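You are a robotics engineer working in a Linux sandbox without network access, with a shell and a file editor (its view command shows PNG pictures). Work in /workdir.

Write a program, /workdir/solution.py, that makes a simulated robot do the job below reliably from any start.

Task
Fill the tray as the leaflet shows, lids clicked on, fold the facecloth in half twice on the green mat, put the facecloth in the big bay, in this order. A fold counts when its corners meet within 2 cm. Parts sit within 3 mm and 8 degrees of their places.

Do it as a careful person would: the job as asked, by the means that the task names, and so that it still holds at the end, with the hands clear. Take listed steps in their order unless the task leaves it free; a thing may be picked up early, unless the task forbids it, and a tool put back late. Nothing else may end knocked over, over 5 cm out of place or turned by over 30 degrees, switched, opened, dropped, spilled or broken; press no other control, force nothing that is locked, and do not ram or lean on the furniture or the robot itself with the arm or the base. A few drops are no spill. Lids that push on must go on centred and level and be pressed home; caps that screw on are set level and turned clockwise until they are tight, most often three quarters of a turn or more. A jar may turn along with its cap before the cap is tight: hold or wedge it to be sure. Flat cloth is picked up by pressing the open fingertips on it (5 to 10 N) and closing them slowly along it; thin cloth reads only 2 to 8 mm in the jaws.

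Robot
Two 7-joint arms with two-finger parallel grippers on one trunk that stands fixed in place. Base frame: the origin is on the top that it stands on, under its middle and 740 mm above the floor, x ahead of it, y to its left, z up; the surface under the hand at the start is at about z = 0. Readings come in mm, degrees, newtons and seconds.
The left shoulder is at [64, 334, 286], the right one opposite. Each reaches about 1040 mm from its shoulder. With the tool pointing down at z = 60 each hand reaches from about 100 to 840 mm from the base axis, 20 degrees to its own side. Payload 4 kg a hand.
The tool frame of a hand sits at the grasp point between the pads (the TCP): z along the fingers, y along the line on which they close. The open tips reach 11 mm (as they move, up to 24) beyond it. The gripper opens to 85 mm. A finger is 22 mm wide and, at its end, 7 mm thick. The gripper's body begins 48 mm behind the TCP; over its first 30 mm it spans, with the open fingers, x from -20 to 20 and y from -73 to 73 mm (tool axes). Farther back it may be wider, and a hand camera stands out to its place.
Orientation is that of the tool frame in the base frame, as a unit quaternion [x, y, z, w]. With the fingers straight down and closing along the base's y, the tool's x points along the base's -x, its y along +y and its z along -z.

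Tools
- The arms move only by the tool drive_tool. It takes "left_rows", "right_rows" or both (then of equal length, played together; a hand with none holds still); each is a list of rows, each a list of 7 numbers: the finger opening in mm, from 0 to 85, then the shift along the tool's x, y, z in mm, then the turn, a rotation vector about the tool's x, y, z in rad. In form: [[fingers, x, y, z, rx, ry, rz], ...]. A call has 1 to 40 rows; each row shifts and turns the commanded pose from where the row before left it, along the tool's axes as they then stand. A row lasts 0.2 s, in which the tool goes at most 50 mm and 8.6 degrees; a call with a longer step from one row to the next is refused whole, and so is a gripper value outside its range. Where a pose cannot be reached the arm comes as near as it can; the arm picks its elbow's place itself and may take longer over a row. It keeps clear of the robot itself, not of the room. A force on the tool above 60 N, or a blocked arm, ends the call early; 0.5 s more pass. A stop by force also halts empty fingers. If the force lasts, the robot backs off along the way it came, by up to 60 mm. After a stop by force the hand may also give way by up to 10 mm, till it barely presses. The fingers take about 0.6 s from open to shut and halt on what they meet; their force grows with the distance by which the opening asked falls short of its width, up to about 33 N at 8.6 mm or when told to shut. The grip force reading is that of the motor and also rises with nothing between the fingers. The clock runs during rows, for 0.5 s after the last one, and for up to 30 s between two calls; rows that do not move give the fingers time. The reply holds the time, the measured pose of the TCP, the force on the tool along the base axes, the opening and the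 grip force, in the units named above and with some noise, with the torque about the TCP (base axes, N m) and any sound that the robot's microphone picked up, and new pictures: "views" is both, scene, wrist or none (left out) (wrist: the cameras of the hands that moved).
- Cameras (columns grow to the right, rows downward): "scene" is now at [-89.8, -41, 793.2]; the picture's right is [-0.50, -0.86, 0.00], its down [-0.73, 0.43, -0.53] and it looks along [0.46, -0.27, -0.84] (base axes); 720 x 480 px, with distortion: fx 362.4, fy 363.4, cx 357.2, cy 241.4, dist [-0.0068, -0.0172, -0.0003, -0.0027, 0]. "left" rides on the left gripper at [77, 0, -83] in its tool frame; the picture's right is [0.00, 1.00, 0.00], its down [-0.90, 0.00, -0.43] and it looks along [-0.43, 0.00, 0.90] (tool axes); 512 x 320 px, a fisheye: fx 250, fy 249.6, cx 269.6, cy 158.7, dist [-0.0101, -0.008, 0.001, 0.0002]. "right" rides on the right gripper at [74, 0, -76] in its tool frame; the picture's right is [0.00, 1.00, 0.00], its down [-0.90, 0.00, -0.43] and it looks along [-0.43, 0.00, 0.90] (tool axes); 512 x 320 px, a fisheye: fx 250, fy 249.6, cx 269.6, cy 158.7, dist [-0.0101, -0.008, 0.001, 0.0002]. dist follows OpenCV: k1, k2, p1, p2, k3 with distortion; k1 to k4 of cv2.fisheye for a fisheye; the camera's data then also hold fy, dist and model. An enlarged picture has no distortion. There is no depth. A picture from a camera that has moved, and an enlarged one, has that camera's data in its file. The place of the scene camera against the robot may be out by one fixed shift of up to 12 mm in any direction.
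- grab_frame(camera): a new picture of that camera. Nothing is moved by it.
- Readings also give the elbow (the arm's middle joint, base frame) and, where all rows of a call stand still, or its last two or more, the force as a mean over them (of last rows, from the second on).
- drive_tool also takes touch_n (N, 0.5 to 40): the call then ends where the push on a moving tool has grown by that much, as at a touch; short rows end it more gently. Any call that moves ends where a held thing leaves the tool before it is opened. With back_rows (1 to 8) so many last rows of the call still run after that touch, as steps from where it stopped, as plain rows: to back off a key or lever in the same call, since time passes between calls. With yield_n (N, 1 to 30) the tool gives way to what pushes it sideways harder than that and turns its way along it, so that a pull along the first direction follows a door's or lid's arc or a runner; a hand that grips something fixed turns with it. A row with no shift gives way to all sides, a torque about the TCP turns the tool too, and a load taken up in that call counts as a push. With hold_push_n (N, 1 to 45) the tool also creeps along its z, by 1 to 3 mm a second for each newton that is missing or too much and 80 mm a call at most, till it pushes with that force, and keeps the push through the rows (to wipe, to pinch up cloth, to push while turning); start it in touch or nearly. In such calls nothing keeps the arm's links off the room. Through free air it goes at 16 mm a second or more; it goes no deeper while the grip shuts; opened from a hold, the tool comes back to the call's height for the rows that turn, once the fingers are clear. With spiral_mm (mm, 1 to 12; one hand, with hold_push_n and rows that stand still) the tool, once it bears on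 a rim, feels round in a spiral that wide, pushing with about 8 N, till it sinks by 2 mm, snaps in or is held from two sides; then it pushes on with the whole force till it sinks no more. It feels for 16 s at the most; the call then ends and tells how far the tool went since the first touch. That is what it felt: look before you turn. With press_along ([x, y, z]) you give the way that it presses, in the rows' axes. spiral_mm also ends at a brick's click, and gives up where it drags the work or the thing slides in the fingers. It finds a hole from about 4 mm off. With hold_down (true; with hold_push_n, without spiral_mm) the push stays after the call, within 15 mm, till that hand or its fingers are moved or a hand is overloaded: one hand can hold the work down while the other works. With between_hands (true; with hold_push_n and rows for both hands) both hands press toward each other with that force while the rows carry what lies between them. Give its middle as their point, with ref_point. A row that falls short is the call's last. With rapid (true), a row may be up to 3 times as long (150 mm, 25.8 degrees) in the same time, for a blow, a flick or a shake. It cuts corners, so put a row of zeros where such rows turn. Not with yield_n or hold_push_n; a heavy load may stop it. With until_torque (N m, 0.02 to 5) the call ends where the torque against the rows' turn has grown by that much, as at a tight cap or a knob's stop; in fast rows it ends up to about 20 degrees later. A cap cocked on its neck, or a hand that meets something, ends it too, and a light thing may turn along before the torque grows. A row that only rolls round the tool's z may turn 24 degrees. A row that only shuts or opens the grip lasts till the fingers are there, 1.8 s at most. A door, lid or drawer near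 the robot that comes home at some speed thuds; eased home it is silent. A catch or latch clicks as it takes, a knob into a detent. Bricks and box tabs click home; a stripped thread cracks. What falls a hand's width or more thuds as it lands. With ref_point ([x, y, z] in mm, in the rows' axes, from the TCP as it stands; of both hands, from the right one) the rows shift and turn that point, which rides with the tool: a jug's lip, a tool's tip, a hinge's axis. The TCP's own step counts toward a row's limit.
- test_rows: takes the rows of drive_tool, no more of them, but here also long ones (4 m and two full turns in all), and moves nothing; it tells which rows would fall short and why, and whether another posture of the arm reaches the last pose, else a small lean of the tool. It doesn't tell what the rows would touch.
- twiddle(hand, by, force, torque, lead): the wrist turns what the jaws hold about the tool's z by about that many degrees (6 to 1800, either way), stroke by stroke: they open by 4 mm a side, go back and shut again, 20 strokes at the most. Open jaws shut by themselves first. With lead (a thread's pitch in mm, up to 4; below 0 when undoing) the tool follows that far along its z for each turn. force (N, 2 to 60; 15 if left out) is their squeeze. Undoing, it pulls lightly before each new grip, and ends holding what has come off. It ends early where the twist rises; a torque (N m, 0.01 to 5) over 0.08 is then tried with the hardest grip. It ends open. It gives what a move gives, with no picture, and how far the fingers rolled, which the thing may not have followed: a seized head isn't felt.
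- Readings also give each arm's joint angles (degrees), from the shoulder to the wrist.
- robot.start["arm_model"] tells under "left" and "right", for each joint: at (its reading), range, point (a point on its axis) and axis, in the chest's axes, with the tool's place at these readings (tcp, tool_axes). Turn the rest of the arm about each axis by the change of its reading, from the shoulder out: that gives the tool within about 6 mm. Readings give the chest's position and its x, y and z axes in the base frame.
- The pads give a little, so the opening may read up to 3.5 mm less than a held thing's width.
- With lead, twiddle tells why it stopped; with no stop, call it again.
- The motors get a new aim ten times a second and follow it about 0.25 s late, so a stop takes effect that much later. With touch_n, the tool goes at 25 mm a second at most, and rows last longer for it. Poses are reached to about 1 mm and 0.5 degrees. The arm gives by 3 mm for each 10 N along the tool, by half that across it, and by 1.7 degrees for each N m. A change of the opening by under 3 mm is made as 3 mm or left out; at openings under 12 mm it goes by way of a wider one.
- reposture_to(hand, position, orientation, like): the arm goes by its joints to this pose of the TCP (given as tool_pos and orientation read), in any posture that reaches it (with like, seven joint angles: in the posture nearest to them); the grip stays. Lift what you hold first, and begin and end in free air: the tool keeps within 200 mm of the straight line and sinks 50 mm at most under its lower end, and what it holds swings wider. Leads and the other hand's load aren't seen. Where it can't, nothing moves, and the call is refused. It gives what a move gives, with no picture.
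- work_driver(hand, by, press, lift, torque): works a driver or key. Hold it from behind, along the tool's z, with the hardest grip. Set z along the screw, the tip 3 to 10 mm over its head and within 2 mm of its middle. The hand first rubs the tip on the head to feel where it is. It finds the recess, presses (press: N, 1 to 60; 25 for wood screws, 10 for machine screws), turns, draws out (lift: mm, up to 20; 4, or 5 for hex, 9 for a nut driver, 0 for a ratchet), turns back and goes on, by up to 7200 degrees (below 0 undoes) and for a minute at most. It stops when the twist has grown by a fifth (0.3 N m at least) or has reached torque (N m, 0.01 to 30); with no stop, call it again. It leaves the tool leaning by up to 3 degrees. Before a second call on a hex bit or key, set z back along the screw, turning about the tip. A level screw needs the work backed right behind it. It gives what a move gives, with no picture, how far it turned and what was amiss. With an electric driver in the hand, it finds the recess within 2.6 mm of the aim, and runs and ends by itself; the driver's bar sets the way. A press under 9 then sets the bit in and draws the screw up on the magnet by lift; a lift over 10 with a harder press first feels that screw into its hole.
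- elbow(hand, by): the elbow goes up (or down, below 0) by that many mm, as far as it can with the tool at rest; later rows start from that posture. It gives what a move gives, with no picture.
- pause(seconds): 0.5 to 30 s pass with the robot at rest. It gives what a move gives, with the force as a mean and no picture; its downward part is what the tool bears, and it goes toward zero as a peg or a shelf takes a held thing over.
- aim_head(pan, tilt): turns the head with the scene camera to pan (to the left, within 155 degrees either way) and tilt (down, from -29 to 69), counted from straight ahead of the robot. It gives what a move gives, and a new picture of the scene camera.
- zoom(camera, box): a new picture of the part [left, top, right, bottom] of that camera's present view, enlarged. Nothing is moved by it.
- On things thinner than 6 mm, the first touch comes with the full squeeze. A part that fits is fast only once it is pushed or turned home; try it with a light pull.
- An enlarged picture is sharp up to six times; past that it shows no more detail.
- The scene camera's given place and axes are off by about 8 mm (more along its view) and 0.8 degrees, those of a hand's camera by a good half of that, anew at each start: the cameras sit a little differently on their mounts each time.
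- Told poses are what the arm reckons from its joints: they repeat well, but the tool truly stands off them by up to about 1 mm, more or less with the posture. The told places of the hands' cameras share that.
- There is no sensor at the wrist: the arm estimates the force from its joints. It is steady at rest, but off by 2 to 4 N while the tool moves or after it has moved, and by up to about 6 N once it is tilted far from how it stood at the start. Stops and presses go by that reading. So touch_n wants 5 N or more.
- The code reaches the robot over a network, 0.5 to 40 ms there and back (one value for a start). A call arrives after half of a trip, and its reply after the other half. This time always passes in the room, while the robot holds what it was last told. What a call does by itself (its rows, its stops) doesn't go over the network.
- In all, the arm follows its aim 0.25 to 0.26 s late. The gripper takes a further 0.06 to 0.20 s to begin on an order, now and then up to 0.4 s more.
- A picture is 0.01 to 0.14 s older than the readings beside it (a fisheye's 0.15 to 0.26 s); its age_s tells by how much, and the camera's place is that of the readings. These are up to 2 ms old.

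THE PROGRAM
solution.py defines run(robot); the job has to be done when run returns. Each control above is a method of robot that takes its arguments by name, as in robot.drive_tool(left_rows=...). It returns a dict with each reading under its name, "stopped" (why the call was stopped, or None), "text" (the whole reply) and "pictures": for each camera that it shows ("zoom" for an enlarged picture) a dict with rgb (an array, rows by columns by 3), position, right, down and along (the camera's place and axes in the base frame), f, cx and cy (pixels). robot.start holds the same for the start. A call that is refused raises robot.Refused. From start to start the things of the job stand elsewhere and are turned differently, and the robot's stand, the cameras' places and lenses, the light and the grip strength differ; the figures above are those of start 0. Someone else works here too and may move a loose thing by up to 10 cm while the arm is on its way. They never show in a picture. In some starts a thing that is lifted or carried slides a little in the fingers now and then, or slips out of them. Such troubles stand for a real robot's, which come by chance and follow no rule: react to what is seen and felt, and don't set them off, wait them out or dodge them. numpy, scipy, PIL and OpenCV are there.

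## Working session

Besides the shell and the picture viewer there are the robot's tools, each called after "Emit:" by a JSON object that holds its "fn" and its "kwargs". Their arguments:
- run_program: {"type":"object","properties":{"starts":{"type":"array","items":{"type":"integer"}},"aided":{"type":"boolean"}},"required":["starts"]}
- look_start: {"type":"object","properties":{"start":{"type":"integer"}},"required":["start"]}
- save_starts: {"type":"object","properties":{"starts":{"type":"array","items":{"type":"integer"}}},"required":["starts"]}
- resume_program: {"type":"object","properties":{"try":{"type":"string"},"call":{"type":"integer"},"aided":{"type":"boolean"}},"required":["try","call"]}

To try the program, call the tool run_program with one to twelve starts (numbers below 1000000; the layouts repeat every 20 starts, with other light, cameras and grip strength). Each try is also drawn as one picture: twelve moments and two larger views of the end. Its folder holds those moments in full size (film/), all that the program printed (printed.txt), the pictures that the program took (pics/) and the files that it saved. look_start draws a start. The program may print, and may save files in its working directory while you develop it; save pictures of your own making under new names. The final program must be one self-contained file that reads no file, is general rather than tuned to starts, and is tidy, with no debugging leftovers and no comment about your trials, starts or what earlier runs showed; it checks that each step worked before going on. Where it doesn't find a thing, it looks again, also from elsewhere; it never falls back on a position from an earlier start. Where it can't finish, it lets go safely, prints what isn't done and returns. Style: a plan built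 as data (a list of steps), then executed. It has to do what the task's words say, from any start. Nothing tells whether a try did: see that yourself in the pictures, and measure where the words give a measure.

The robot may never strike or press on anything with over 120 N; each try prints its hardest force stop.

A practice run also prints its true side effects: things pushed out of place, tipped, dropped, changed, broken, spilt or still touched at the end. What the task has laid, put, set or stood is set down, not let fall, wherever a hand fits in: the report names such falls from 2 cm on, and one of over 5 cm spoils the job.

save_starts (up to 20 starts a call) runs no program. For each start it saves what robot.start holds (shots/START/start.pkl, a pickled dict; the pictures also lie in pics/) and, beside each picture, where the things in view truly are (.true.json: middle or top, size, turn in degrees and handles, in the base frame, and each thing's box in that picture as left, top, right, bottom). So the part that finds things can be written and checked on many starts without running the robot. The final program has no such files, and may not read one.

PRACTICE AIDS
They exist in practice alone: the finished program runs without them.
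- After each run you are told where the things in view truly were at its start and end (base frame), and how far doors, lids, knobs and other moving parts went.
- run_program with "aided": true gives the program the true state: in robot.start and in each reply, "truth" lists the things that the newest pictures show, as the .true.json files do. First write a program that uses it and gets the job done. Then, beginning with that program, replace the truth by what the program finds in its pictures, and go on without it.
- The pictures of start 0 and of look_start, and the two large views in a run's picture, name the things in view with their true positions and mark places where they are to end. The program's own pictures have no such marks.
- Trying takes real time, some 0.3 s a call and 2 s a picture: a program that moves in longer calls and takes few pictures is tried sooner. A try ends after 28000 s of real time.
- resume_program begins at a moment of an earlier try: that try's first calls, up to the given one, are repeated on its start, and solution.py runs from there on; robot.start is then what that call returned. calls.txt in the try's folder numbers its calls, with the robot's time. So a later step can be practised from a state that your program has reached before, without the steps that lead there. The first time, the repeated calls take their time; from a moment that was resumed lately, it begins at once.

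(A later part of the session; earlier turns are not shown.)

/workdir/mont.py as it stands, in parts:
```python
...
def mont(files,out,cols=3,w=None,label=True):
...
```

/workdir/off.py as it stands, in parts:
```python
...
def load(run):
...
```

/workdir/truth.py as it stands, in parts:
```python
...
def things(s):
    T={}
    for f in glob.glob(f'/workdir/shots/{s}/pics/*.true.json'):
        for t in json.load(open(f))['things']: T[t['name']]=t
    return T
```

```bash
cd /workdir && cat src/c_shapes.py src/d_fit.py
```

```text
# ---------------------------------------------------------------- shapes

class Solid:
    """A convex body between two polygons with equally many corners."""

    def __init__(self, lower, upper, paint=None):
        n = len(lower)
        self.corners, self.paint = np.vstack([lower, upper]), paint
        i, j = np.arange(n), (np.arange(n) + 1) % n
        sides = unit(np.cross(upper[j] - lower[i], upper[i] - lower[j]))
        self.normals = np.vstack([sides, -UP, UP])
        self.offsets = (self.corners @ self.normals.T).max(0)
        self.edges = np.vstack([np.c_[i, j], np.c_[i, j] + n, np.c_[j, j + n]])
        self.faces = np.vstack([np.c_[i, [n] * n], np.c_[i, [n + 1] * n], np.c_[i, j]])
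        self.sharp = np.arange(3 * n) < (3 * n if n == 4 else 2 * n)
        self.crisp = np.ones(3 * n, bool)

    def smooth(self, lower=True, upper=True):
        """Marks rims that only show where they are part of the outline."""
        n = len(self.corners) // 2
        self.sharp[:n], self.sharp[n:2 * n] = not lower, not upper
        return self

    def only(self, lower=False, upper=False, sides=False):
        """Keeps the edges that are crisp enough in pictures to measure by."""
        self.crisp = np.repeat([lower, upper, sides], len(self.corners) // 2)
        return self

    def showing(self, eye):
        front = (self.normals @ eye > self.offsets)[self.faces]
        return self.crisp & np.where(self.sharp, front.any(1), front[:, 0] != front[:, 1])

    def distance(self, points):
        return (points @ self.normals.T - self.offsets).max(-1)

    def hides(self, points, eye, skin=0.15):
        near = eye @ self.normals.T - self.offsets + skin
        slope = (points - eye) @ self.normals.T
        cut = -near / np.where(np.abs(slope) < 1e-9, 1e-9, slope)
        return np.where(slope < 0, cut, 0).max(-1) < np.where(slope < 0, 1, cut).min(-1)


def rectangle(x0, x1, y0, y1, z):
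    return np.array([[x0, y0, z], [x1, y0, z], [x1, y1, z], [x0, y1, z]], float)


def oval(a, b, z, x=0.0, y=0.0):
    angles = np.linspace(0, 2 * np.pi, 32, endpoint=False)
    return np.column_stack([x + a * np.cos(angles), y + b * np.sin(angles), np.full(32, float(z))])


def rounded(length, width, radius, z):
    angles = np.radians([quarter + a for quarter in (0, 90, 180, 270) for a in (1, 30, 60, 89)])
    arc = np.column_stack([np.cos(angles), np.sin(angles)])
    return np.c_[np.sign(arc) * [length / 2 - radius, width / 2 - radius] + arc * radius, np.full(16, float(z))]


def block(length, width, z0, z1, x=0.0, y=0.0, paint=None):
    span = x - length / 2, x + length / 2, y - width / 2, y + width / 2
    return Solid(rectangle(*span, z0), rectangle(*span, z1), paint)


def drum(radius, z0, z1, top=None, x=0.0, y=0.0, paint=None):
    top = top or radius
    return Solid(oval(radius, radius, z0, x, y), oval(top, top, z1, x, y), paint)


def ring(outer, inner, z0, z1, x=0.0, y=0.0, paint=None):
    return [drum(outer, z0, z1, None, x, y, paint), drum(inner, z1 - 0.01, z1, None, x, y)]


def fence(length, width, wall, z0, z1, x=0.0, y=0.0, paint=None):
    """Four walls with these outer measures."""
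    return ([block(wall, width, z0, z1, x + s * (length - wall) / 2, y, paint) for s in (-1, 1)]
            + [block(length - 2 * wall, wall, z0, z1, x, y + s * (width - wall) / 2, paint) for s in (-1, 1)])


def tops(solids):
    return [s.only(upper=True) for s in solids]


def faint(solids):
    return [s.only() for s in solids]


class Shape:
    def __init__(self, *solids):
        self.solids = solids
        self.corners = np.vstack([s.corners for s in solids])
        firsts = np.cumsum([0] + [len(s.corners) for s in solids])
        self.edges = np.vstack([s.edges + first for s, first in zip(solids, firsts)])
        self.middle = (self.corners.min(0) + self.corners.max(0)) / 2
        self.radius = float(np.linalg.norm(self.corners - self.middle, axis=1).max())
        self.cloud = self.along(self.edges, 3.0)[0]

    def spread(self, edges, spacing):
        """Evenly spaced spots on these edges: each spot's edge and its share of the way along it."""
        lengths = np.linalg.norm(self.corners[edges[:, 1]] - self.corners[edges[:, 0]], axis=1)
        ends = np.cumsum(lengths)
        marks = np.arange(spacing / 2, lengths.sum(), spacing)
        which = np.minimum(np.searchsorted(ends, marks), len(edges) - 1)
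        return edges[which], 1 - (ends[which] - marks) / lengths[which]

    def along(self, edges, spacing):
        edges, share = self.spread(edges, spacing)
        a, b = self.corners[edges[:, 0]], self.corners[edges[:, 1]]
        return a + (b - a) * share[:, None], unit(b - a)

    def hides(self, points, eye, skin=0.15):
        return np.any([s.hides(points, eye, skin) for s in self.solids], 0)

    def distance(self, points):
        return np.min([s.distance(points) for s in self.solids], 0)

    def outline(self, eye, spacing):
        """Points and directions of the edges that can be seen from this eye."""
        showing = np.concatenate([s.showing(eye) for s in self.solids])
        points, directions = self.along(self.edges[showing], spacing)
        seen = ~self.hides(points, eye)
        return points[seen], directions[seen]


@functools.cache
def gripper_shape(opening):
    """The gripper with its fingers, in the tool frame."""
    tip, side = tip_reach(opening), opening / 2
    solids = [block(40, 128, -92, -62), block(40, 76, -62, -48), drum(38, -142, -78)]
    for s in (-1, 1):
        def span(half, near, far, z):
            return rectangle(-half, half, *sorted((s * near, s * far)), z)
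        solids += [block(22, 7.5, tip - 38, tip, y=s * (side + 3.75)),
                   Solid(span(8, side + 1, side + 16, tip - 40), span(7, side + 1, side + 7, tip - 1)),
                   Solid(span(20, side * 0.5, 42 + side * 0.73, -66), span(20, side + 1, side + 29, tip - 44))]
    return Shape(*solids)


WRIST = Shape(drum(50, -310, -142), block(56, 50, -125, -64, x=76), block(150, 100, -170, -135))


# ---------------------------------------------------------------- fitting shapes to pictures

def gradients(view):
    if not hasattr(view, "gradients"):
        logs = np.log(cv2.GaussianBlur(view.rgb.astype(np.float32), (0, 0), 1.2) + 30)
        grey = logs.mean(2, keepdims=True)
        image = 0.6 * grey + 1.5 * (logs - grey)
        view.gradients = [cv2.Sobel(image, cv2.CV_32F, *order, scale=1 / 8) for order in ((1, 0), (0, 1))]
    return view.gradients


class EdgeScan:
    """How strong an edge the picture shows across each of a shape's edge points, `reach` mm to either side."""

    def __init__(self, view, points, directions, reach):
        inside = view.frames(view.project(points), 4)
        self.view, self.inside, self.points = view, inside, points[inside]
        self.pixels = view.project(self.points)
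        along = unit(view.project(self.points + directions[inside] * 0.1) - self.pixels)
        self.across = along[:, ::-1] * [-1, 1]
        self.scale = view.f / norm(points.mean(0) - view.eye)
        self.half = int(reach * self.scale) + 3
        self.offsets = np.arange(-self.half, self.half + 1.0)
        spots = self.pixels[:, None] + self.across[:, None] * self.offsets[:, None]
        gx, gy = (np.mean([sample(g, spots + along[:, None] * k) for k in (-2, 0, 2)], 0) for g in gradients(view))
        over, beside = (np.linalg.norm(gx * d[:, None, :1] + gy * d[:, None, 1:], axis=-1)
                        for d in (self.across, along))
        self.strength = np.maximum(over - 1.2 * beside - 0.003, 0)
        middle, before, after = over[:, 1:-1], over[:, :-2], over[:, 2:]
        self.peaks = self.offsets[1:-1] + (after - before) / np.maximum(4 * middle - 2 * before - 2 * after, 1e-9)
        self.weights = ((middle > before) & (middle >= after)) * (self.strength / (self.strength + 0.03))[:, 1:-1]

    def shift_to(self, points):
        """How many pixels these points lie across the edge from the scanned ones."""
        return np.sum((self.view.project(points) - self.pixels) * self.across, -1)

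    def support(self, shifts, blur):
        """The summed evidence for edges at these shifts; the last axis runs over the points."""
        sigma = max(blur * self.scale, 1.0)
        spread = np.minimum(ndimage.gaussian_filter1d(self.weights, sigma, axis=1, mode="constant") * sigma * 2.5, 1)
        columns = np.clip(np.rint(shifts).astype(int) + self.half - 1, 0, spread.shape[1] - 1)
        return spread[np.arange(len(spread)), columns].sum(-1)

    def nearest(self, shifts, blur):
        """For each point the likeliest edge near its shift, and a weight."""
        sigma = max(blur * self.scale, 1.2)
        likely = self.weights * np.exp(-0.5 * (np.clip(self.peaks - shifts[:, None], -999, 999) / sigma) ** 2)
        best = np.arange(len(likely)), likely.argmax(1)
        return np.where(likely[best] > 0, self.peaks[best], shifts), likely[best]


def slopes_of(function, count):
    base = function(np.zeros(count))
    return np.column_stack([(function(step) - base) / 0.02 for step in np.eye(count) * 0.02])


def solve_scans(scans, slopes, shifts, blurs, stiffness, pull=0.0):
    """The change of parameters that lays the scanned points on edges, starting from these shifts."""
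    cuts = np.cumsum([len(s.points) for s in scans])[:-1]
    for blur in blurs:
        found, weights = np.hstack([s.nearest(part, blur) for s, part in zip(scans, np.split(shifts, cuts))])
        weighted = slopes.T * weights
        change = np.linalg.solve(weighted @ slopes + np.diag(stiffness), weighted @ found - stiffness * pull)
        shifts = slopes @ change
    return change, weights


def scan_shape(view, shape, pose, reach, screens=(), spacing=None):
    """Scans for the edges of a shape that neither the camera's own hand nor the `screens` hide."""
    eye = view.eye
    points, directions = shape.outline(pose.inverse @ eye, spacing or max(0.6, shape.radius / 45))
    points, directions = pose @ points, directions @ pose.axes.T
    seen = np.ones(len(points), bool)
    for other, place in (*screens, (gripper_shape(round(view.opening)), view.tool)):
        seen &= ~other.hides(place.inverse @ points, place.inverse @ eye, skin=0.3)
    seen[0] = True
    return EdgeScan(view, points[seen], directions[seen], reach)


def best_slide(scans, reach, ways=((1, 0, 0), (0, 1, 0))):
    """The shift along these ways, up to `reach`, that lays most scanned points on edges."""
    steps = np.linspace(-reach, reach, 25)
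    slides = np.array(list(itertools.product(steps, repeat=len(ways))))
    score = sum(s.support(slides @ [s.shift_to(s.points + way) for way in ways], reach / 24) for s in scans)
    return slides[np.argmax(score * (1 - 0.03 * np.linalg.norm(slides, axis=1) / reach))] @ np.array(ways)


def fit_mount(views, shape, pose, pose_known=False):
    """Corrects the mount of the camera that took these views of one fixed thing; returns its pose and the support."""
    mount = views[0].mount
    for reach in (16, 8, 2, 1, 1):
        scans = [scan_shape(v, shape, pose, reach * 1.5) for v in views]

        def moved(change):
            return standing(*(pose.at[:2] + change[6:8]), pose.at[2], pose.yaw + change[8])

        def shifts_by(change):
            mount[:] += change[:6]
            shifts = [s.shift_to(moved(change) @ (pose.inverse @ s.points)) for s in scans]
            mount[:] -= change[:6]
            return np.concatenate(shifts)

        start = np.concatenate([s.shift_to(s.points + best_slide([s], reach)) for s in scans])
        stiffness = np.array([5.0] * 3 + [500.0] * 3 + [1e9 if pose_known else 1e-3] * 3)
        change, weights = solve_scans(scans, slopes_of(shifts_by, 9), start, [max(reach / 12, 0.4)] * 4,
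                                      stiffness, np.r_[mount, 0, 0, 0])
        mount += change[:6]
        pose = moved(change)
    return pose, float(weights.mean())
```

```bash
cd /workdir && cat off.py fitdims.py t1.py dev/common.py dev/e4.py build.py mont.py truth.py; cat t2.py
```

```text
import pickle,glob,json,sys,types,time
from lib import *
import lib
from mont import mont
np.set_printoptions(precision=2,suppress=True,linewidth=200)
def load(run):
    run=run if run.startswith('/') or run.startswith('runs') else 'runs/'+run
    files=sorted(glob.glob(run+'/pics/*_zoom.png'),key=lambda f:int(f.split('/')[-1].split('_')[0])); recs=[]
    with open(run+'/views.pkl','rb') as f:
        while True:
            try: recs.append(pickle.load(f))
            except EOFError: break
    files=files[-len(recs):] if len(files)>len(recs) else files
    out=[]; mounts={'left':np.zeros(6),'right':np.zeros(6)}
    for r,fn in zip(recs,files):
        v=View.__new__(View); v.__dict__.update(r); v.file=fn
        v.rgb=cv2.imread(fn)[:,:,::-1].copy(); v.tool=Pose(*r['tool']); mounts[r['side']][:]=r['mount']; v.mount=mounts[r['side']]
        out.append(v)
    return out
def tpose(v,name,z=None):
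    for t in v.truth:
        if t['name']==name:
            c=t.get('centre',t.get('top')); return standing(c[0],c[1],t.get('foot_top_z',[0])[0],t['yaw'])
def draw(v,items,scale=1,sp=0.7):
    im=cv2.resize(v.rgb[:,:,::-1],None,fx=scale,fy=scale,interpolation=cv2.INTER_CUBIC).copy()
    for shape,pose in items:
        p,_=shape.outline(pose.inverse@v.eye,sp)
        for x,y in (v.project(pose@p)+.5)*scale-.5:
            if 0<=x<im.shape[1]-1 and 0<=y<im.shape[0]-1: im[int(round(y)),int(round(x))]=(255,0,255)
    return im
def uv(u,v,z=0): return np.array([(u+v)*.70711,(v-u)*.70711,z])
def touv(p): p=np.asarray(p,float); return np.stack([(p[...,0]-p[...,1])*.70711,(p[...,0]+p[...,1])*.70711,p[...,2]],-1)
import os
if os.path.exists('/workdir/v/m.png'): os.remove('/workdir/v/m.png')
from off import *
def fitdims(make,P,obs,reach=2.0,iters=4,fixed=(),blur=.5,sp=1.0,perview=True):
    """obs: list of [views,pose]; per-view slide handled as nuisance with prior"""
    names=[k for k in P if k not in fixed]
    for it in range(iters):
        sh=make(**P); alts=[make(**{**P,k:P[k]+.02}) for k in names]
        H=np.eye(len(names))*.5; g=np.zeros(len(names)); q=[]
        for o in obs:
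            views,pose=o; J=[];scans=[]
            for v in views:
                eye=pose.inverse@v.eye
                ed,t=sh.spread(sh.edges[np.concatenate([s.showing(eye) for s in sh.solids])],sp)
                f=lambda s:pose@(s.corners[ed[:,0]]*(1-t[:,None])+s.corners[ed[:,1]]*t[:,None])
                ok=~sh.hides(pose.inverse@f(sh),eye)&~gripper_shape(round(v.opening)).hides(v.tool.inverse@f(sh),v.tool.inverse@v.eye)
                ed,t=ed[ok],t[ok]
                s=EdgeScan(v,f(sh),unit(sh.corners[ed[:,1]]-sh.corners[ed[:,0]])@pose.axes.T,reach); ed,t=ed[s.inside],t[s.inside]
                scans.append(s)
                J.append(np.column_stack([s.shift_to(f(a))/.02 for a in alts]+[s.shift_to(s.points+d) for d in ((1,0,0),(0,1,0))]+[s.shift_to(pose@(pose.inverse@s.points@turn_z(.1).T))*10]))
            J=np.vstack(J); cuts=np.cumsum([len(s.points) for s in scans])[:-1]
            sl=best_slide(scans,reach*.6); sh0=J[:,-3:-1]@sl[:2]
            found,w=np.hstack([s.nearest(p,blur) for s,p in zip(scans,np.split(sh0,cuts))])
            A=(J.T*w)@J; b=(J.T*w)@found; n=len(names); A[n:,n:]+=np.eye(3)*1.0
            S=np.linalg.inv(A[n:,n:]); H+=A[:n,:n]-A[:n,n:]@S@A[n:,:n]; g+=b[:n]-A[:n,n:]@S@b[n:]
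            d=S@b[n:]; o[1]=standing(*(pose.at[:2]+d[:2]),pose.at[2],pose.yaw+d[2]); q.append(w.mean())
        d=np.linalg.solve(H,g)
        for k,x in zip(names,d): P[k]=round(float(P[k]+x),2)
    print(round(np.mean(q),3),P)
    return P
def fitdims6(make,P,obs,reach=2.0,iters=4,fixed=(),blur=.5,sp=1.0,prior=(.01,.01,.01,1,1,1),inner=6):
    """obs: list of [view,pose], a free pose for each view"""
    names=[k for k in P if k not in fixed]; n=len(names)
    for it in range(iters):
        sh=make(**P); alts=[make(**{**P,k:P[k]+.02}) for k in names]; L=[]
        for o in obs:
            v,pose=o; eye=pose.inverse@v.eye
            ed,t=sh.spread(sh.edges[np.concatenate([s.showing(eye) for s in sh.solids])],sp)
            f=lambda s:pose@(s.corners[ed[:,0]]*(1-t[:,None])+s.corners[ed[:,1]]*t[:,None])
            ok=~sh.hides(pose.inverse@f(sh),eye)&~gripper_shape(round(v.opening)).hides(v.tool.inverse@f(sh),v.tool.inverse@v.eye)
            ed,t=ed[ok],t[ok]
            s=EdgeScan(v,f(sh),unit(sh.corners[ed[:,1]]-sh.corners[ed[:,0]])@pose.axes.T,reach); ed,t=ed[s.inside],t[s.inside]
            mv=lambda d,pose=pose:pose@Pose(d[:3],turn(np.radians(d[3:])))
            J=np.column_stack([s.shift_to(f(a))/.02 for a in alts]+[slopes_of(lambda d:s.shift_to(mv(d)@(pose.inverse@s.points)),6)])
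            L.append([s,J,s.shift_to(s.points+best_slide([s],reach*.6)) if it==0 else np.zeros(len(J)),mv,None])
        for k in range(inner):
            H=np.eye(n)*.5; g=np.zeros(n); q=[]; K=[]
            for s,J,x,mv,_ in L:
                found,w=s.nearest(x,blur); A=(J.T*w)@J; b=(J.T*w)@found; A[n:,n:]+=np.diag(prior)
                S=np.linalg.inv(A[n:,n:]); H+=A[:n,:n]-A[:n,n:]@S@A[n:,:n]; g+=b[:n]-A[:n,n:]@S@b[n:]; q.append(w.mean()); K.append((S,A,b))
            d=np.linalg.solve(H,g)
            for l,(S,A,b) in zip(L,K):
                l[4]=S@(b[n:]-A[n:,:n]@d); l[2]=l[1]@np.r_[d,l[4]]
        for o,l in zip(obs,L): o[1]=l[3](l[4])
        for k,x in zip(names,d): P[k]=round(float(P[k]+x),2)
    print(round(np.mean(q),3),' '.join(f'{k}={v}' for k,v in P.items()))
    return P
import inspect
def defaults(f): return {k:p.default for k,p in inspect.signature(f).parameters.items()}
from fitdims import *
def tray(w=6,h=28,dy=-37,dw=6,fx=-46,fy=-120,fl=95,fw=67,fh=15,sx=-44,sy=-57,sl=100.7,sw=14,shh=20,ax=72,ay=-66,ao=14.7,ai=9.3,ah=34,bx=30,by=-100,bo=13.1,bi=8.9,bh=18,cx=72,cy=-132,co=18.3,ci=13.5,ch=20,L=210,W=330):
    return Shape(*tops([*fence(L,W,w,8,h),block(198,dw,8,h,y=dy),block(fl,fw,8,fh,fx,fy),block(sl,sw,8,shh,sx,sy),*ring(ao,ai,8,ah,ax,ay),*ring(bo,bi,8,bh,bx,by),*ring(co,ci,8,ch,cx,cy)]))
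P=defaults(tray)
runs=[1,2,5,8,9,14]
obs=[[[v for v in load(f'006_start{s}') if v.tag=='tray'],standing(400,-484,0,-45)] for s in runs]
for k in range(6):
    for o in obs:
        t=time.time(); o[1],q=fit_mount(o[0],tray(**P),o[1]); 
        if k==5: print(o[0][0].mount,o[1].at,round(o[1].yaw,2),round(q,2),round(time.time()-t,1), np.array([best_slide([scan_shape(v,tray(**P),o[1],3)],1.2)[:2] for v in o[0]]).ravel())
    P=fitdims(tray,P,obs,iters=3,sp=2,blur=[1,1,.7,.7,.5,.5][k],fixed=('L','W','ah'))
pickle.dump({s:o[0][0].mount for s,o in zip(runs,obs)},open('mounts.pkl','wb'))
mont([draw(v,[(tray(**P),obs[0][1])],1.8,1.) for v in obs[0][0][2:4]],'v/m.png',2)

# ---- dev only
import pickle,time,traceback
np.set_printoptions(precision=1,suppress=True,linewidth=200)
def log(*a):
    with open('log.txt','a') as f: print(*[round(x,2) if isinstance(x,float) else x for x in a],file=f)
def uv(u,v,z=0): return np.array([(u+v)*.70711,(v-u)*.70711,z])
def touv(p): p=np.asarray(p,float); return np.stack([(p[...,0]-p[...,1])*.70711,(p[...,0]+p[...,1])*.70711,p[...,2]],-1)
NCALL=[0]; T0=time.time()
_call=Rig.call
def _dcall(self,name,**a):
    NCALL[0]+=1
    r=_call(self,name,**a)
    if r['stopped'] and 'as much as was asked' not in r['stopped']: log('  STOP',NCALL[0],r['stopped'])
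    for k in r:
        if k not in ('stopped','text','t','truth','pictures','chest position','chest axes','head pan, tilt') and not k.startswith(('left_','right_')) and 'joints allow' not in k and name not in ('test_rows','zoom','grab_frame'): log('  #',NCALL[0],k,':',r[k])
    return r
Rig.call=_dcall
_look=Hand.look
def _dlook(self,*a,**k):
    v=_look(self,*a,**k); v.n=NCALL[0]
    with open('views.pkl','ab') as f:
        pickle.dump(dict(n=v.n,side=self.side,f=v.f,middle=v.middle,told_eye=v.told_eye,told_axes=v.told_axes,mount=v.mount.copy(),tool=(v.tool.at,v.tool.axes),opening=v.opening,truth=self.rig.readings.get('truth'),args=a,tag=TAG[0]),f)
    return v
Hand.look=_dlook
TAG=['']
def truth(rig,n):
    for t in rig.readings.get('truth') or []:
        if t['name']==n: return t
def tcloth(rig,tag=''):
    t=truth(rig,'facecloth')
    if t: log('  cloth',tag,NCALL[0],rig.readings['t'],touv(t['own_corners']).round().astype(int).tolist(),t['lies_open'],t['top_z'],'w',rig.left.width,rig.right.width)
    return t and np.array(t['own_corners'])
import os
START=int(os.getcwd().split('start')[-1].split('_')[0]) if 'start' in os.getcwd() else -1
def run(robot):
    rig=Rig(robot); h=rig.right
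    for p,f in (((400,-520,300),-30),((450,-720,270),-45),((600,-560,270),-25),((620,-720,250),-35)):
        h.move(h.leaned(p,f),rest=1); TAG[0]='survey'; h.look()
    c=np.array([330,-554,15.])
    for f,z in ((-40,170),(60,170),(60,110),(-40,100),(-130,110),(-175,170)):
        h.move(Pose(c+UP*z,hand_axes(f)),rest=2); TAG[0]='tray'; h.look(c,115); log(f,z,h.reading('joint angles'))
    h.move(Pose(c+UP*230,hand_axes(-45)))
    for n in ['soap case','soap bar','soap case lid','pocket comb','toothbrush','toothbrush cap','toothpaste tube','balm stick','balm cap']:
        t=[t for t in TR if t['name']==n][0] if (TR:=ALL(rig)) else None
        p=np.array(t['centre']); TAG[0]=n
        for df in (-70,60):
            f=h.outward(p)+df
            pose=h.leaned(at_height(p,180)+toward(f)*60,f)
            h.move(pose,rest=2); h.look(p,max(t['size'])*.65+5); log(n,h.slack(pose),h.pose.at-pose.at,h.reading('joint angles'))
    h.move(h.leaned((450,-650,280),-40))
    h=rig.left; TAG[0]='left'
    for p,f in ((uv(300,50,330),-45),(uv(380,0,250),-130),(uv(380,0,250),30),(uv(250,100,330),30)):
        h.move(h.leaned(p,f),rest=2); h.look(); log(h.reading('joint angles'))
    log(time.time()-T0,rig.readings['t'])
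def ALL(rig):
    import sys; sys.path.insert(0,'/workdir'); import truth as T
    return list(T.things(START%20).values())
import sys,glob,re
src=''.join(open(f).read() for f in sorted(glob.glob('/workdir/src/*.py')))
open('/workdir/lib.py','w').write(src+'\ndef log(*a): print(*a)\n')
if len(sys.argv)>1:
    src+=open('/workdir/dev/common.py').read()+''.join(open(f).read() for f in sys.argv[1:])
else:
    src=''.join(l for l in src.splitlines(True) if not re.match(r'\s*log\(',l))
open('/workdir/solution.py','w').write(src)
compile(src,'solution.py','exec')
import sys,cv2,numpy as np
def mont(files,out,cols=3,w=None,label=True):
    ims=[cv2.imread(f) if isinstance(f,str) else f for f in files]
    if w: ims=[cv2.resize(i,(w,int(i.shape[0]*w/i.shape[1])),interpolation=cv2.INTER_AREA) for i in ims]
    H=max(i.shape[0] for i in ims);W=max(i.shape[1] for i in ims)
    cols=min(cols,len(ims))
    rows=(len(ims)+cols-1)//cols
    M=np.zeros((rows*H,cols*W,3),np.uint8)
    for k,i in enumerate(ims):
        i=i.copy()
        if label and isinstance(files[k],str): cv2.putText(i,files[k].split('/')[-1][:-4],(3,14),0,0.5,(0,255,255),1)
        M[k//cols*H:k//cols*H+i.shape[0],k%cols*W:k%cols*W+i.shape[1]]=i
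    cv2.imwrite(out,M)
if __name__=='__main__':
    import os
    if os.path.exists('/workdir/v/m.png'): os.remove('/workdir/v/m.png')
    mont(sys.argv[3:],'/workdir/v/m.png',int(sys.argv[1]),int(sys.argv[2]))
import json,glob
def things(s):
    T={}
    for f in glob.glob(f'/workdir/shots/{s}/pics/*.true.json'):
        for t in json.load(open(f))['things']: T[t['name']]=t
    return T
from fitdims import *
M=pickle.load(open('mounts.pkl','rb'))
poses={2:(399.32,-483.89,-44.94),5:(398.06,-484.47,-44.56),8:(400.22,-483.88,-44.74),9:(399.76,-484.72,-44.79),14:(399.08,-482.57,-44.6)}
O=[]
for s,p in poses.items():
    for v in load(f'006_start{s}'):
        if v.tag=='tray': v.mount[:]=M[s]; O.append((v,standing(p[0],p[1],0,p[2])))
ims=[]
for z in (14,16,18,22):
    xs,ys=np.meshgrid(np.arange(-110,110,.25),np.arange(-45,-160,-.25))
    im=np.mean([sample(v.rgb,v.project(T@np.dstack([xs,ys,xs*0+z]))) for v,T in O],0)[:,:,1]
    im=np.clip((im-40)*2.4,0,255).astype(np.uint8); im=cv2.cvtColor(im,8)
    for x in range(-100,101,10): cv2.line(im,((x+110)*4,0),((x+110)*4,8),(255,255,0),1)
    cv2.putText(im,str(z),(440,30),0,.8,(0,255,255)); ims.append(im)
mont(ims,'v/m.png',2)
# sweep: strongest signed edges
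def sweep(name,f,rs):
    res=[]
    for z in np.arange(12,36,.25):
        pr=np.mean([sample(v.rgb[:,:,1].astype(np.float32),v.project(T@f(rs,z))).mean(0) for v,T in O],0)
        res.append(np.gradient(pr,rs))
    res=np.array(res); a=np.abs(res); mx=(a==ndimage.maximum_filter(a,(15,15)))
    idx=sorted(zip(*np.nonzero(mx)),key=lambda i:-a[i])[:4]
    print(name,[(round(float(rs[j]),2),12+int(i)*.25,int(res[i,j])) for i,j in idx])
def lx(y0,y1): return lambda rs,z: np.dstack(np.meshgrid(rs,np.linspace(y0,y1,8))+(np.full((8,len(rs)),z),))
def ly(x0,x1): return lambda rs,z: np.dstack(np.meshgrid(rs,np.linspace(x0,x1,8))[::-1]+(np.full((8,len(rs)),z),))
def ci(x,y):
    a=np.linspace(0,6.28,24,endpoint=False)[:,None]
    return lambda rs,z: np.dstack([x+rs*np.cos(a),y+rs*np.sin(a),np.full((24,len(rs)),z)])
R=lambda a,b:np.arange(a,b,.1)
sweep('f left',lx(-140,-100),R(-97,-85));sweep('f right',lx(-140,-100),R(-8,6));sweep('f top',ly(-80,-10),R(-95,-82));sweep('f bot',ly(-80,-10),R(-157,-145))
sweep('s left',lx(-60,-54),R(-97,-85));sweep('s right',lx(-60,-54),R(-2,10));sweep('s y',ly(-80,-10),R(-68,-46))
sweep('a',ci(72,-66),R(6,18));sweep('b',ci(30,-100),R(6,18));sweep('c',ci(72,-132),R(10,22))
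sweep('div',ly(-80,40),R(-44,-28));sweep('wall',ly(-80,40),R(-170,-155));sweep('wl',lx(-140,-80),R(-110,-96));sweep('wr',lx(-140,-80),R(94,110))
```

```bash
cd /workdir && python3 -c "
from truth import *
import json
t=things(2)
print(type(t))
for k,v in (t.items() if isinstance(t,dict) else enumerate(t)):
    print(k, json.dumps(v)[:600])
"; ls runs runs/006_start2
```

```text
<class 'dict'>
soap case {"name": "soap case", "centre": [435.0, -702.0, 10.0], "size": [85.0, 57.0, 19.0], "yaw": -146.0, "tilt": 0, "foot_top_z": [0.0, 19.0], "box": [-2, 49, 31, 105]}
soap bar {"name": "soap bar", "centre": [595.0, -874.0, 12.0], "size": [67.0, 39.0, 23.0], "yaw": -51.0, "tilt": 0, "foot_top_z": [0.0, 23.0], "box": [-6, 129, 6, 153]}
pocket comb {"name": "pocket comb", "centre": [631.0, -599.0, 25.0], "size": [90.0, 4.0, 34.0], "yaw": 48.0, "tilt": 0, "foot_top_z": [8.0, 42.0], "box": [29, 139, 58, 169]}
toothbrush {"name": "toothbrush", "centre": [572.0, -666.0, 68.0], "size": [23.0, 23.0, 119.0], "yaw": -42.0, "tilt": 0, "foot_top_z": [8.0, 127.0], "box": [-4, 129, 26, 151]}
toothpaste tube {"name": "toothpaste tube", "centre": [609.0, -502.0, 45.0], "size": [39.0, 27.0, 90.0], "yaw": -21.0, "tilt": 0, "foot_top_z": [0.0, 90.0], "box": [45, 134, 76, 166]}
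balm stick {"name": "balm stick", "centre": [707.0, -724.0, 26.0], "size": [17.0, 17.0, 52.0], "yaw": 53.0, "tilt": 0, "foot_top_z": [0.0, 52.0], "box": [22, 171, 37, 187]}
soap case lid {"name": "soap case lid", "centre": [552.0, -564.0, 11.0], "size": [85.0, 57.0, 22.0], "yaw": -145.0, "tilt": 0, "foot_top_z": [0.0, 22.0], "box": [30, 91, 67, 143]}
toothbrush cap {"name": "toothbrush cap", "centre": [698.0, -651.0, 32.0], "size": [24.0, 24.0, 64.0], "yaw": 70.0, "tilt": 0, "foot_top_z": [0.0, 64.0], "box": [29, 168, 51, 192]}
balm cap {"name": "balm cap", "centre": [490.0, -610.0, 11.0], "size": [18.0, 18.0, 22.0], "yaw": 170.0, "tilt": 0, "foot_top_z": [0.0, 22.0], "box": [26, 89, 38, 101]}
facecloth {"name": "facecloth", "centre": [112.0, -214.0, 21.0], "corners": [[-18.0, -282.0, 5.0], [215.0, -265.0, 8.0], [170.0, -147.0, 3.0], [59.0, -146.0, 27.0]], "top_z": 52.0, "own_corners": [[109.0, -142.0, 18.0], [152.0, -211.0, 2.0], [170.0, -147.0, 3.0], [-18.0, -282.0, 5.0]], "lies_open": 0.24, "box": [137, -115, 225, -69]}
green mat {"name": "green mat", "top": [173.0, -251.0, 0.0], "size": [380.0, 360.0], "yaw": -45.0}
big bay {"name": "big bay", "top": [444.0, -440.0, 8.0], "size": [198.0, 192.0], "yaw": -45.0}
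tray {"name": "tray", "centre": [400.0, -484.0, 17.0], "size": [210.0, 330.0, 34.0], "yaw": -45.0, "tilt": 0, "foot_top_z": [0.0, 34.0], "box": [-5, -89, 178, 143]}
wash set leaflet {"name": "wash set leaflet", "centre": [668.0, -296.0, 133.0], "size": [420.0, 193.0, 265.0], "yaw": -46.0, "tilt": 0, "foot_top_z": [0.0, 265.0], "box": [77, 40, 264, 290]}
brush holder {"name": "brush holder", "centre": [613.0, -619.0, 15.0], "size": [44.0, 170.0, 30.0], "yaw": -42.0, "tilt": 0, "foot_top_z": [0.0, 30.0], "box": [19, 109, 68, 171]}
runs:
002_start8
003_start0
003_start1
003_start2
003_start3
004_start12
005_start1
005_start13
005_start4
005_start9
006_start1
006_start14
006_start2
006_start5
006_start8
006_start9

runs/006_start2:
calls.txt
film
film.png
log.txt
pics
printed.txt
solution.py
views.pkl
```

```bash
cd /workdir && cat > t3.py <<'E'
from off import *
V=load('006_start2')
names=['soap case','soap bar','soap case lid','pocket comb','toothbrush','toothbrush cap']
ims=[v.rgb[:,:,::-1] for n in names for v in V if v.tag==n]
mont(ims,'v/m.png',4,480)
E
python3 t3.py
```

```text
(no output)
```

View /workdir/v/m.png

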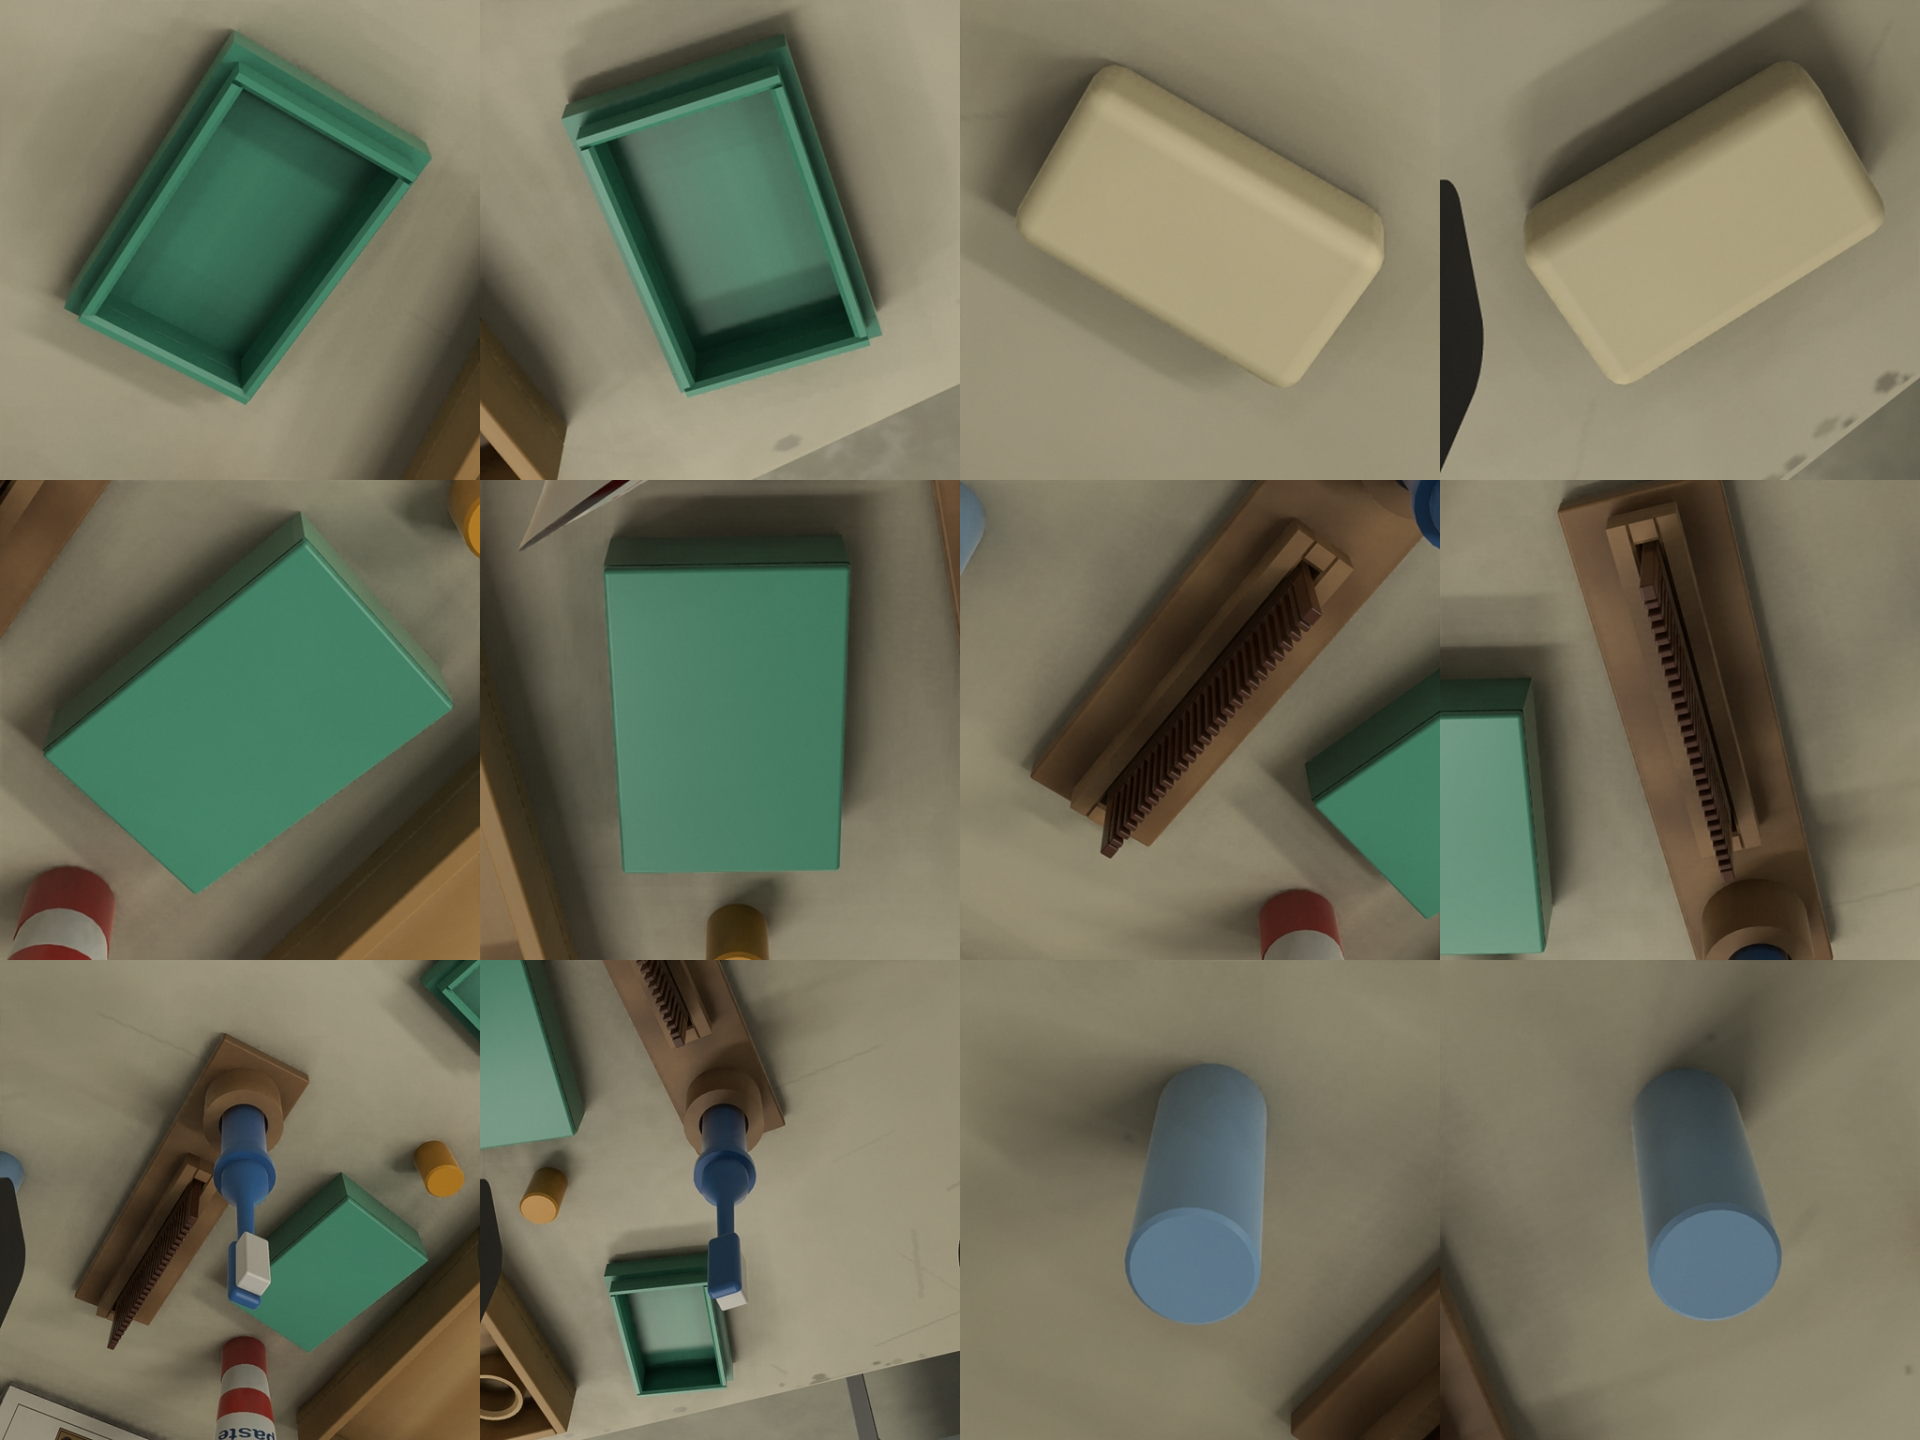

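```bash
cd /workdir && cat > t3.py <<'E'
from off import *
V=load('006_start2')
names=['toothpaste tube','balm stick','balm cap']
ims=[v.rgb[:,:,::-1] for n in names for v in V if v.tag==n]+[v.rgb[:,:,::-1] for v in V if v.tag=='tray'][2:4]+[v.rgb[:,:,::-1] for v in V if v.tag=='survey']
mont(ims,'v/m.png',4,480)
E
python3 t3.py
```

```text
(no output)
```

View /workdir/v/m.png

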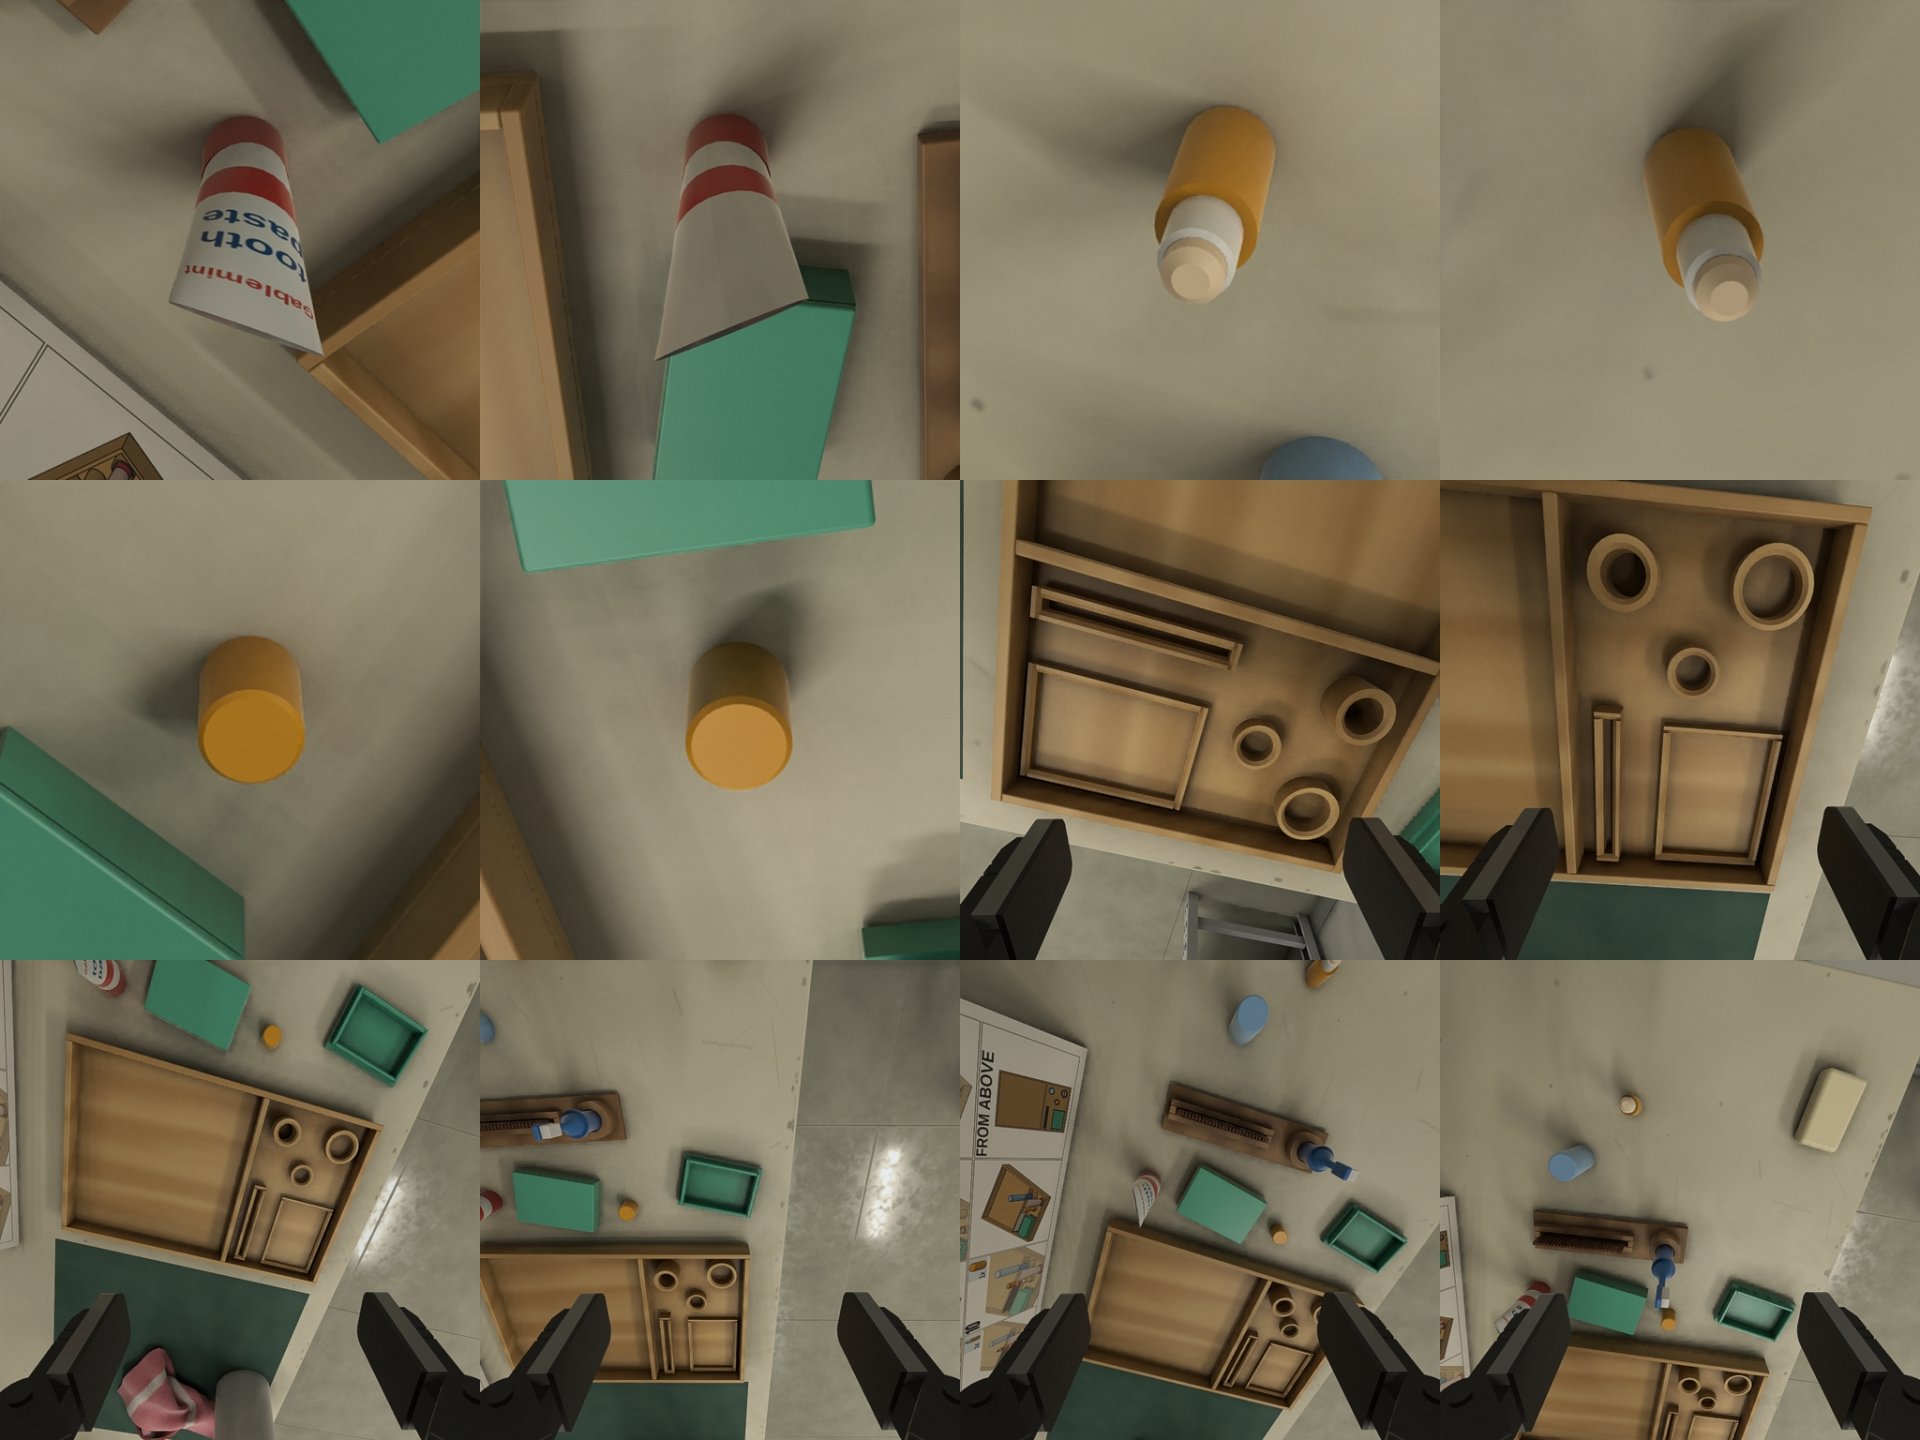

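```bash
cd /workdir && ls v pics runs/00[2-5]*/pics | head -120; cat dev/e1.py
```

```text
pics:

runs/002_start8/pics:
000_left.json
000_left.png
000_right.json
000_right.png
000_scene.json
000_scene.png
001_zoom.json
001_zoom.png
002_zoom.json
002_zoom.png
003_zoom.json
003_zoom.png
004_zoom.json
004_zoom.png
005_zoom.json
005_zoom.png
006_zoom.json
006_zoom.png
007_zoom.json
007_zoom.png
008_zoom.json
008_zoom.png
009_zoom.json
009_zoom.png
012_right.json
012_right.png

runs/003_start0/pics:
000_left.json
000_left.png
000_right.json
000_right.png
000_scene.json
000_scene.png
001_zoom.json
001_zoom.png
003_zoom.json
003_zoom.png
005_zoom.json
005_zoom.png
008_zoom.json
008_zoom.png
010_zoom.json
010_zoom.png
013_right.json
013_right.png
014_zoom.json
014_zoom.png
016_right.json
016_right.png
017_zoom.json
017_zoom.png
019_zoom.json
019_zoom.png
021_zoom.json
021_zoom.png
024_zoom.json
024_zoom.png
026_zoom.json
026_zoom.png
030_left.json
030_left.png
031_zoom.json
031_zoom.png

runs/003_start1/pics:
000_left.json
000_left.png
000_right.json
000_right.png
000_scene.json
000_scene.png
001_zoom.json
001_zoom.png
003_zoom.json
003_zoom.png
005_zoom.json
005_zoom.png
008_zoom.json
008_zoom.png
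010_zoom.json
010_zoom.png
013_right.json
013_right.png
014_zoom.json
014_zoom.png
016_right.json
016_right.png
017_zoom.json
017_zoom.png
019_zoom.json
019_zoom.png
021_zoom.json
021_zoom.png
024_zoom.json
024_zoom.png
026_zoom.json
026_zoom.png
030_left.json
030_left.png
031_zoom.json
031_zoom.png

runs/003_start2/pics:
000_left.json
000_left.png
000_right.json
000_right.png
000_scene.json
000_scene.png
001_zoom.json
001_zoom.png
003_zoom.json
003_zoom.png
005_zoom.json
005_zoom.png
008_zoom.json
def run(robot):
    d=D(robot); t0=time.time()
    c=np.array([343,-543,0.])
    d.shot('right',[120,170,420,320],'fingers')
    for f,z in ((90,260),(20,150),(-45,150),(-135,150)):
        R=hand_axes(f)
        r=d.go('right',c+UP*z-toward(f)*5,R); print(d.dt,r['t'],d.pose('right')[0]-(c+UP*z-toward(f)*5),np.degrees(turn_between(R,d.pose('right')[1])),r['right_joint angles'])
        d.shot('right',[170,20,370,220],'tray')
    d.go('right',[520,-600,260],hand_axes(-45))
    d.shot('right',None)
    d.shot('right',[130,0,410,280])
    d.go('right',[640,-680,260],hand_axes(-45))
    d.shot('right',None)
    d.shot('right',[130,0,410,280])
    for w in (85,50,20,0):
        d.go('right',[640,-680,260],hand_axes(-45),w=w); 
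        d.shot('right',[150,120,390,320],'fingers')
    cl=np.array(robot.start['truth'][[t['name'] for t in robot.start['truth']].index('facecloth')]['centre'])
    d.go('left',[330,-20,350],hand_axes(270))
    r=d.go('left',at_height(cl+[20,0,0],250),hand_axes(-45)); print(r['text'])
    d.shot('left',None)
    d.shot('left',[150,0,390,240])
    d.save(); print(time.time()-t0,d.last['t'])
```

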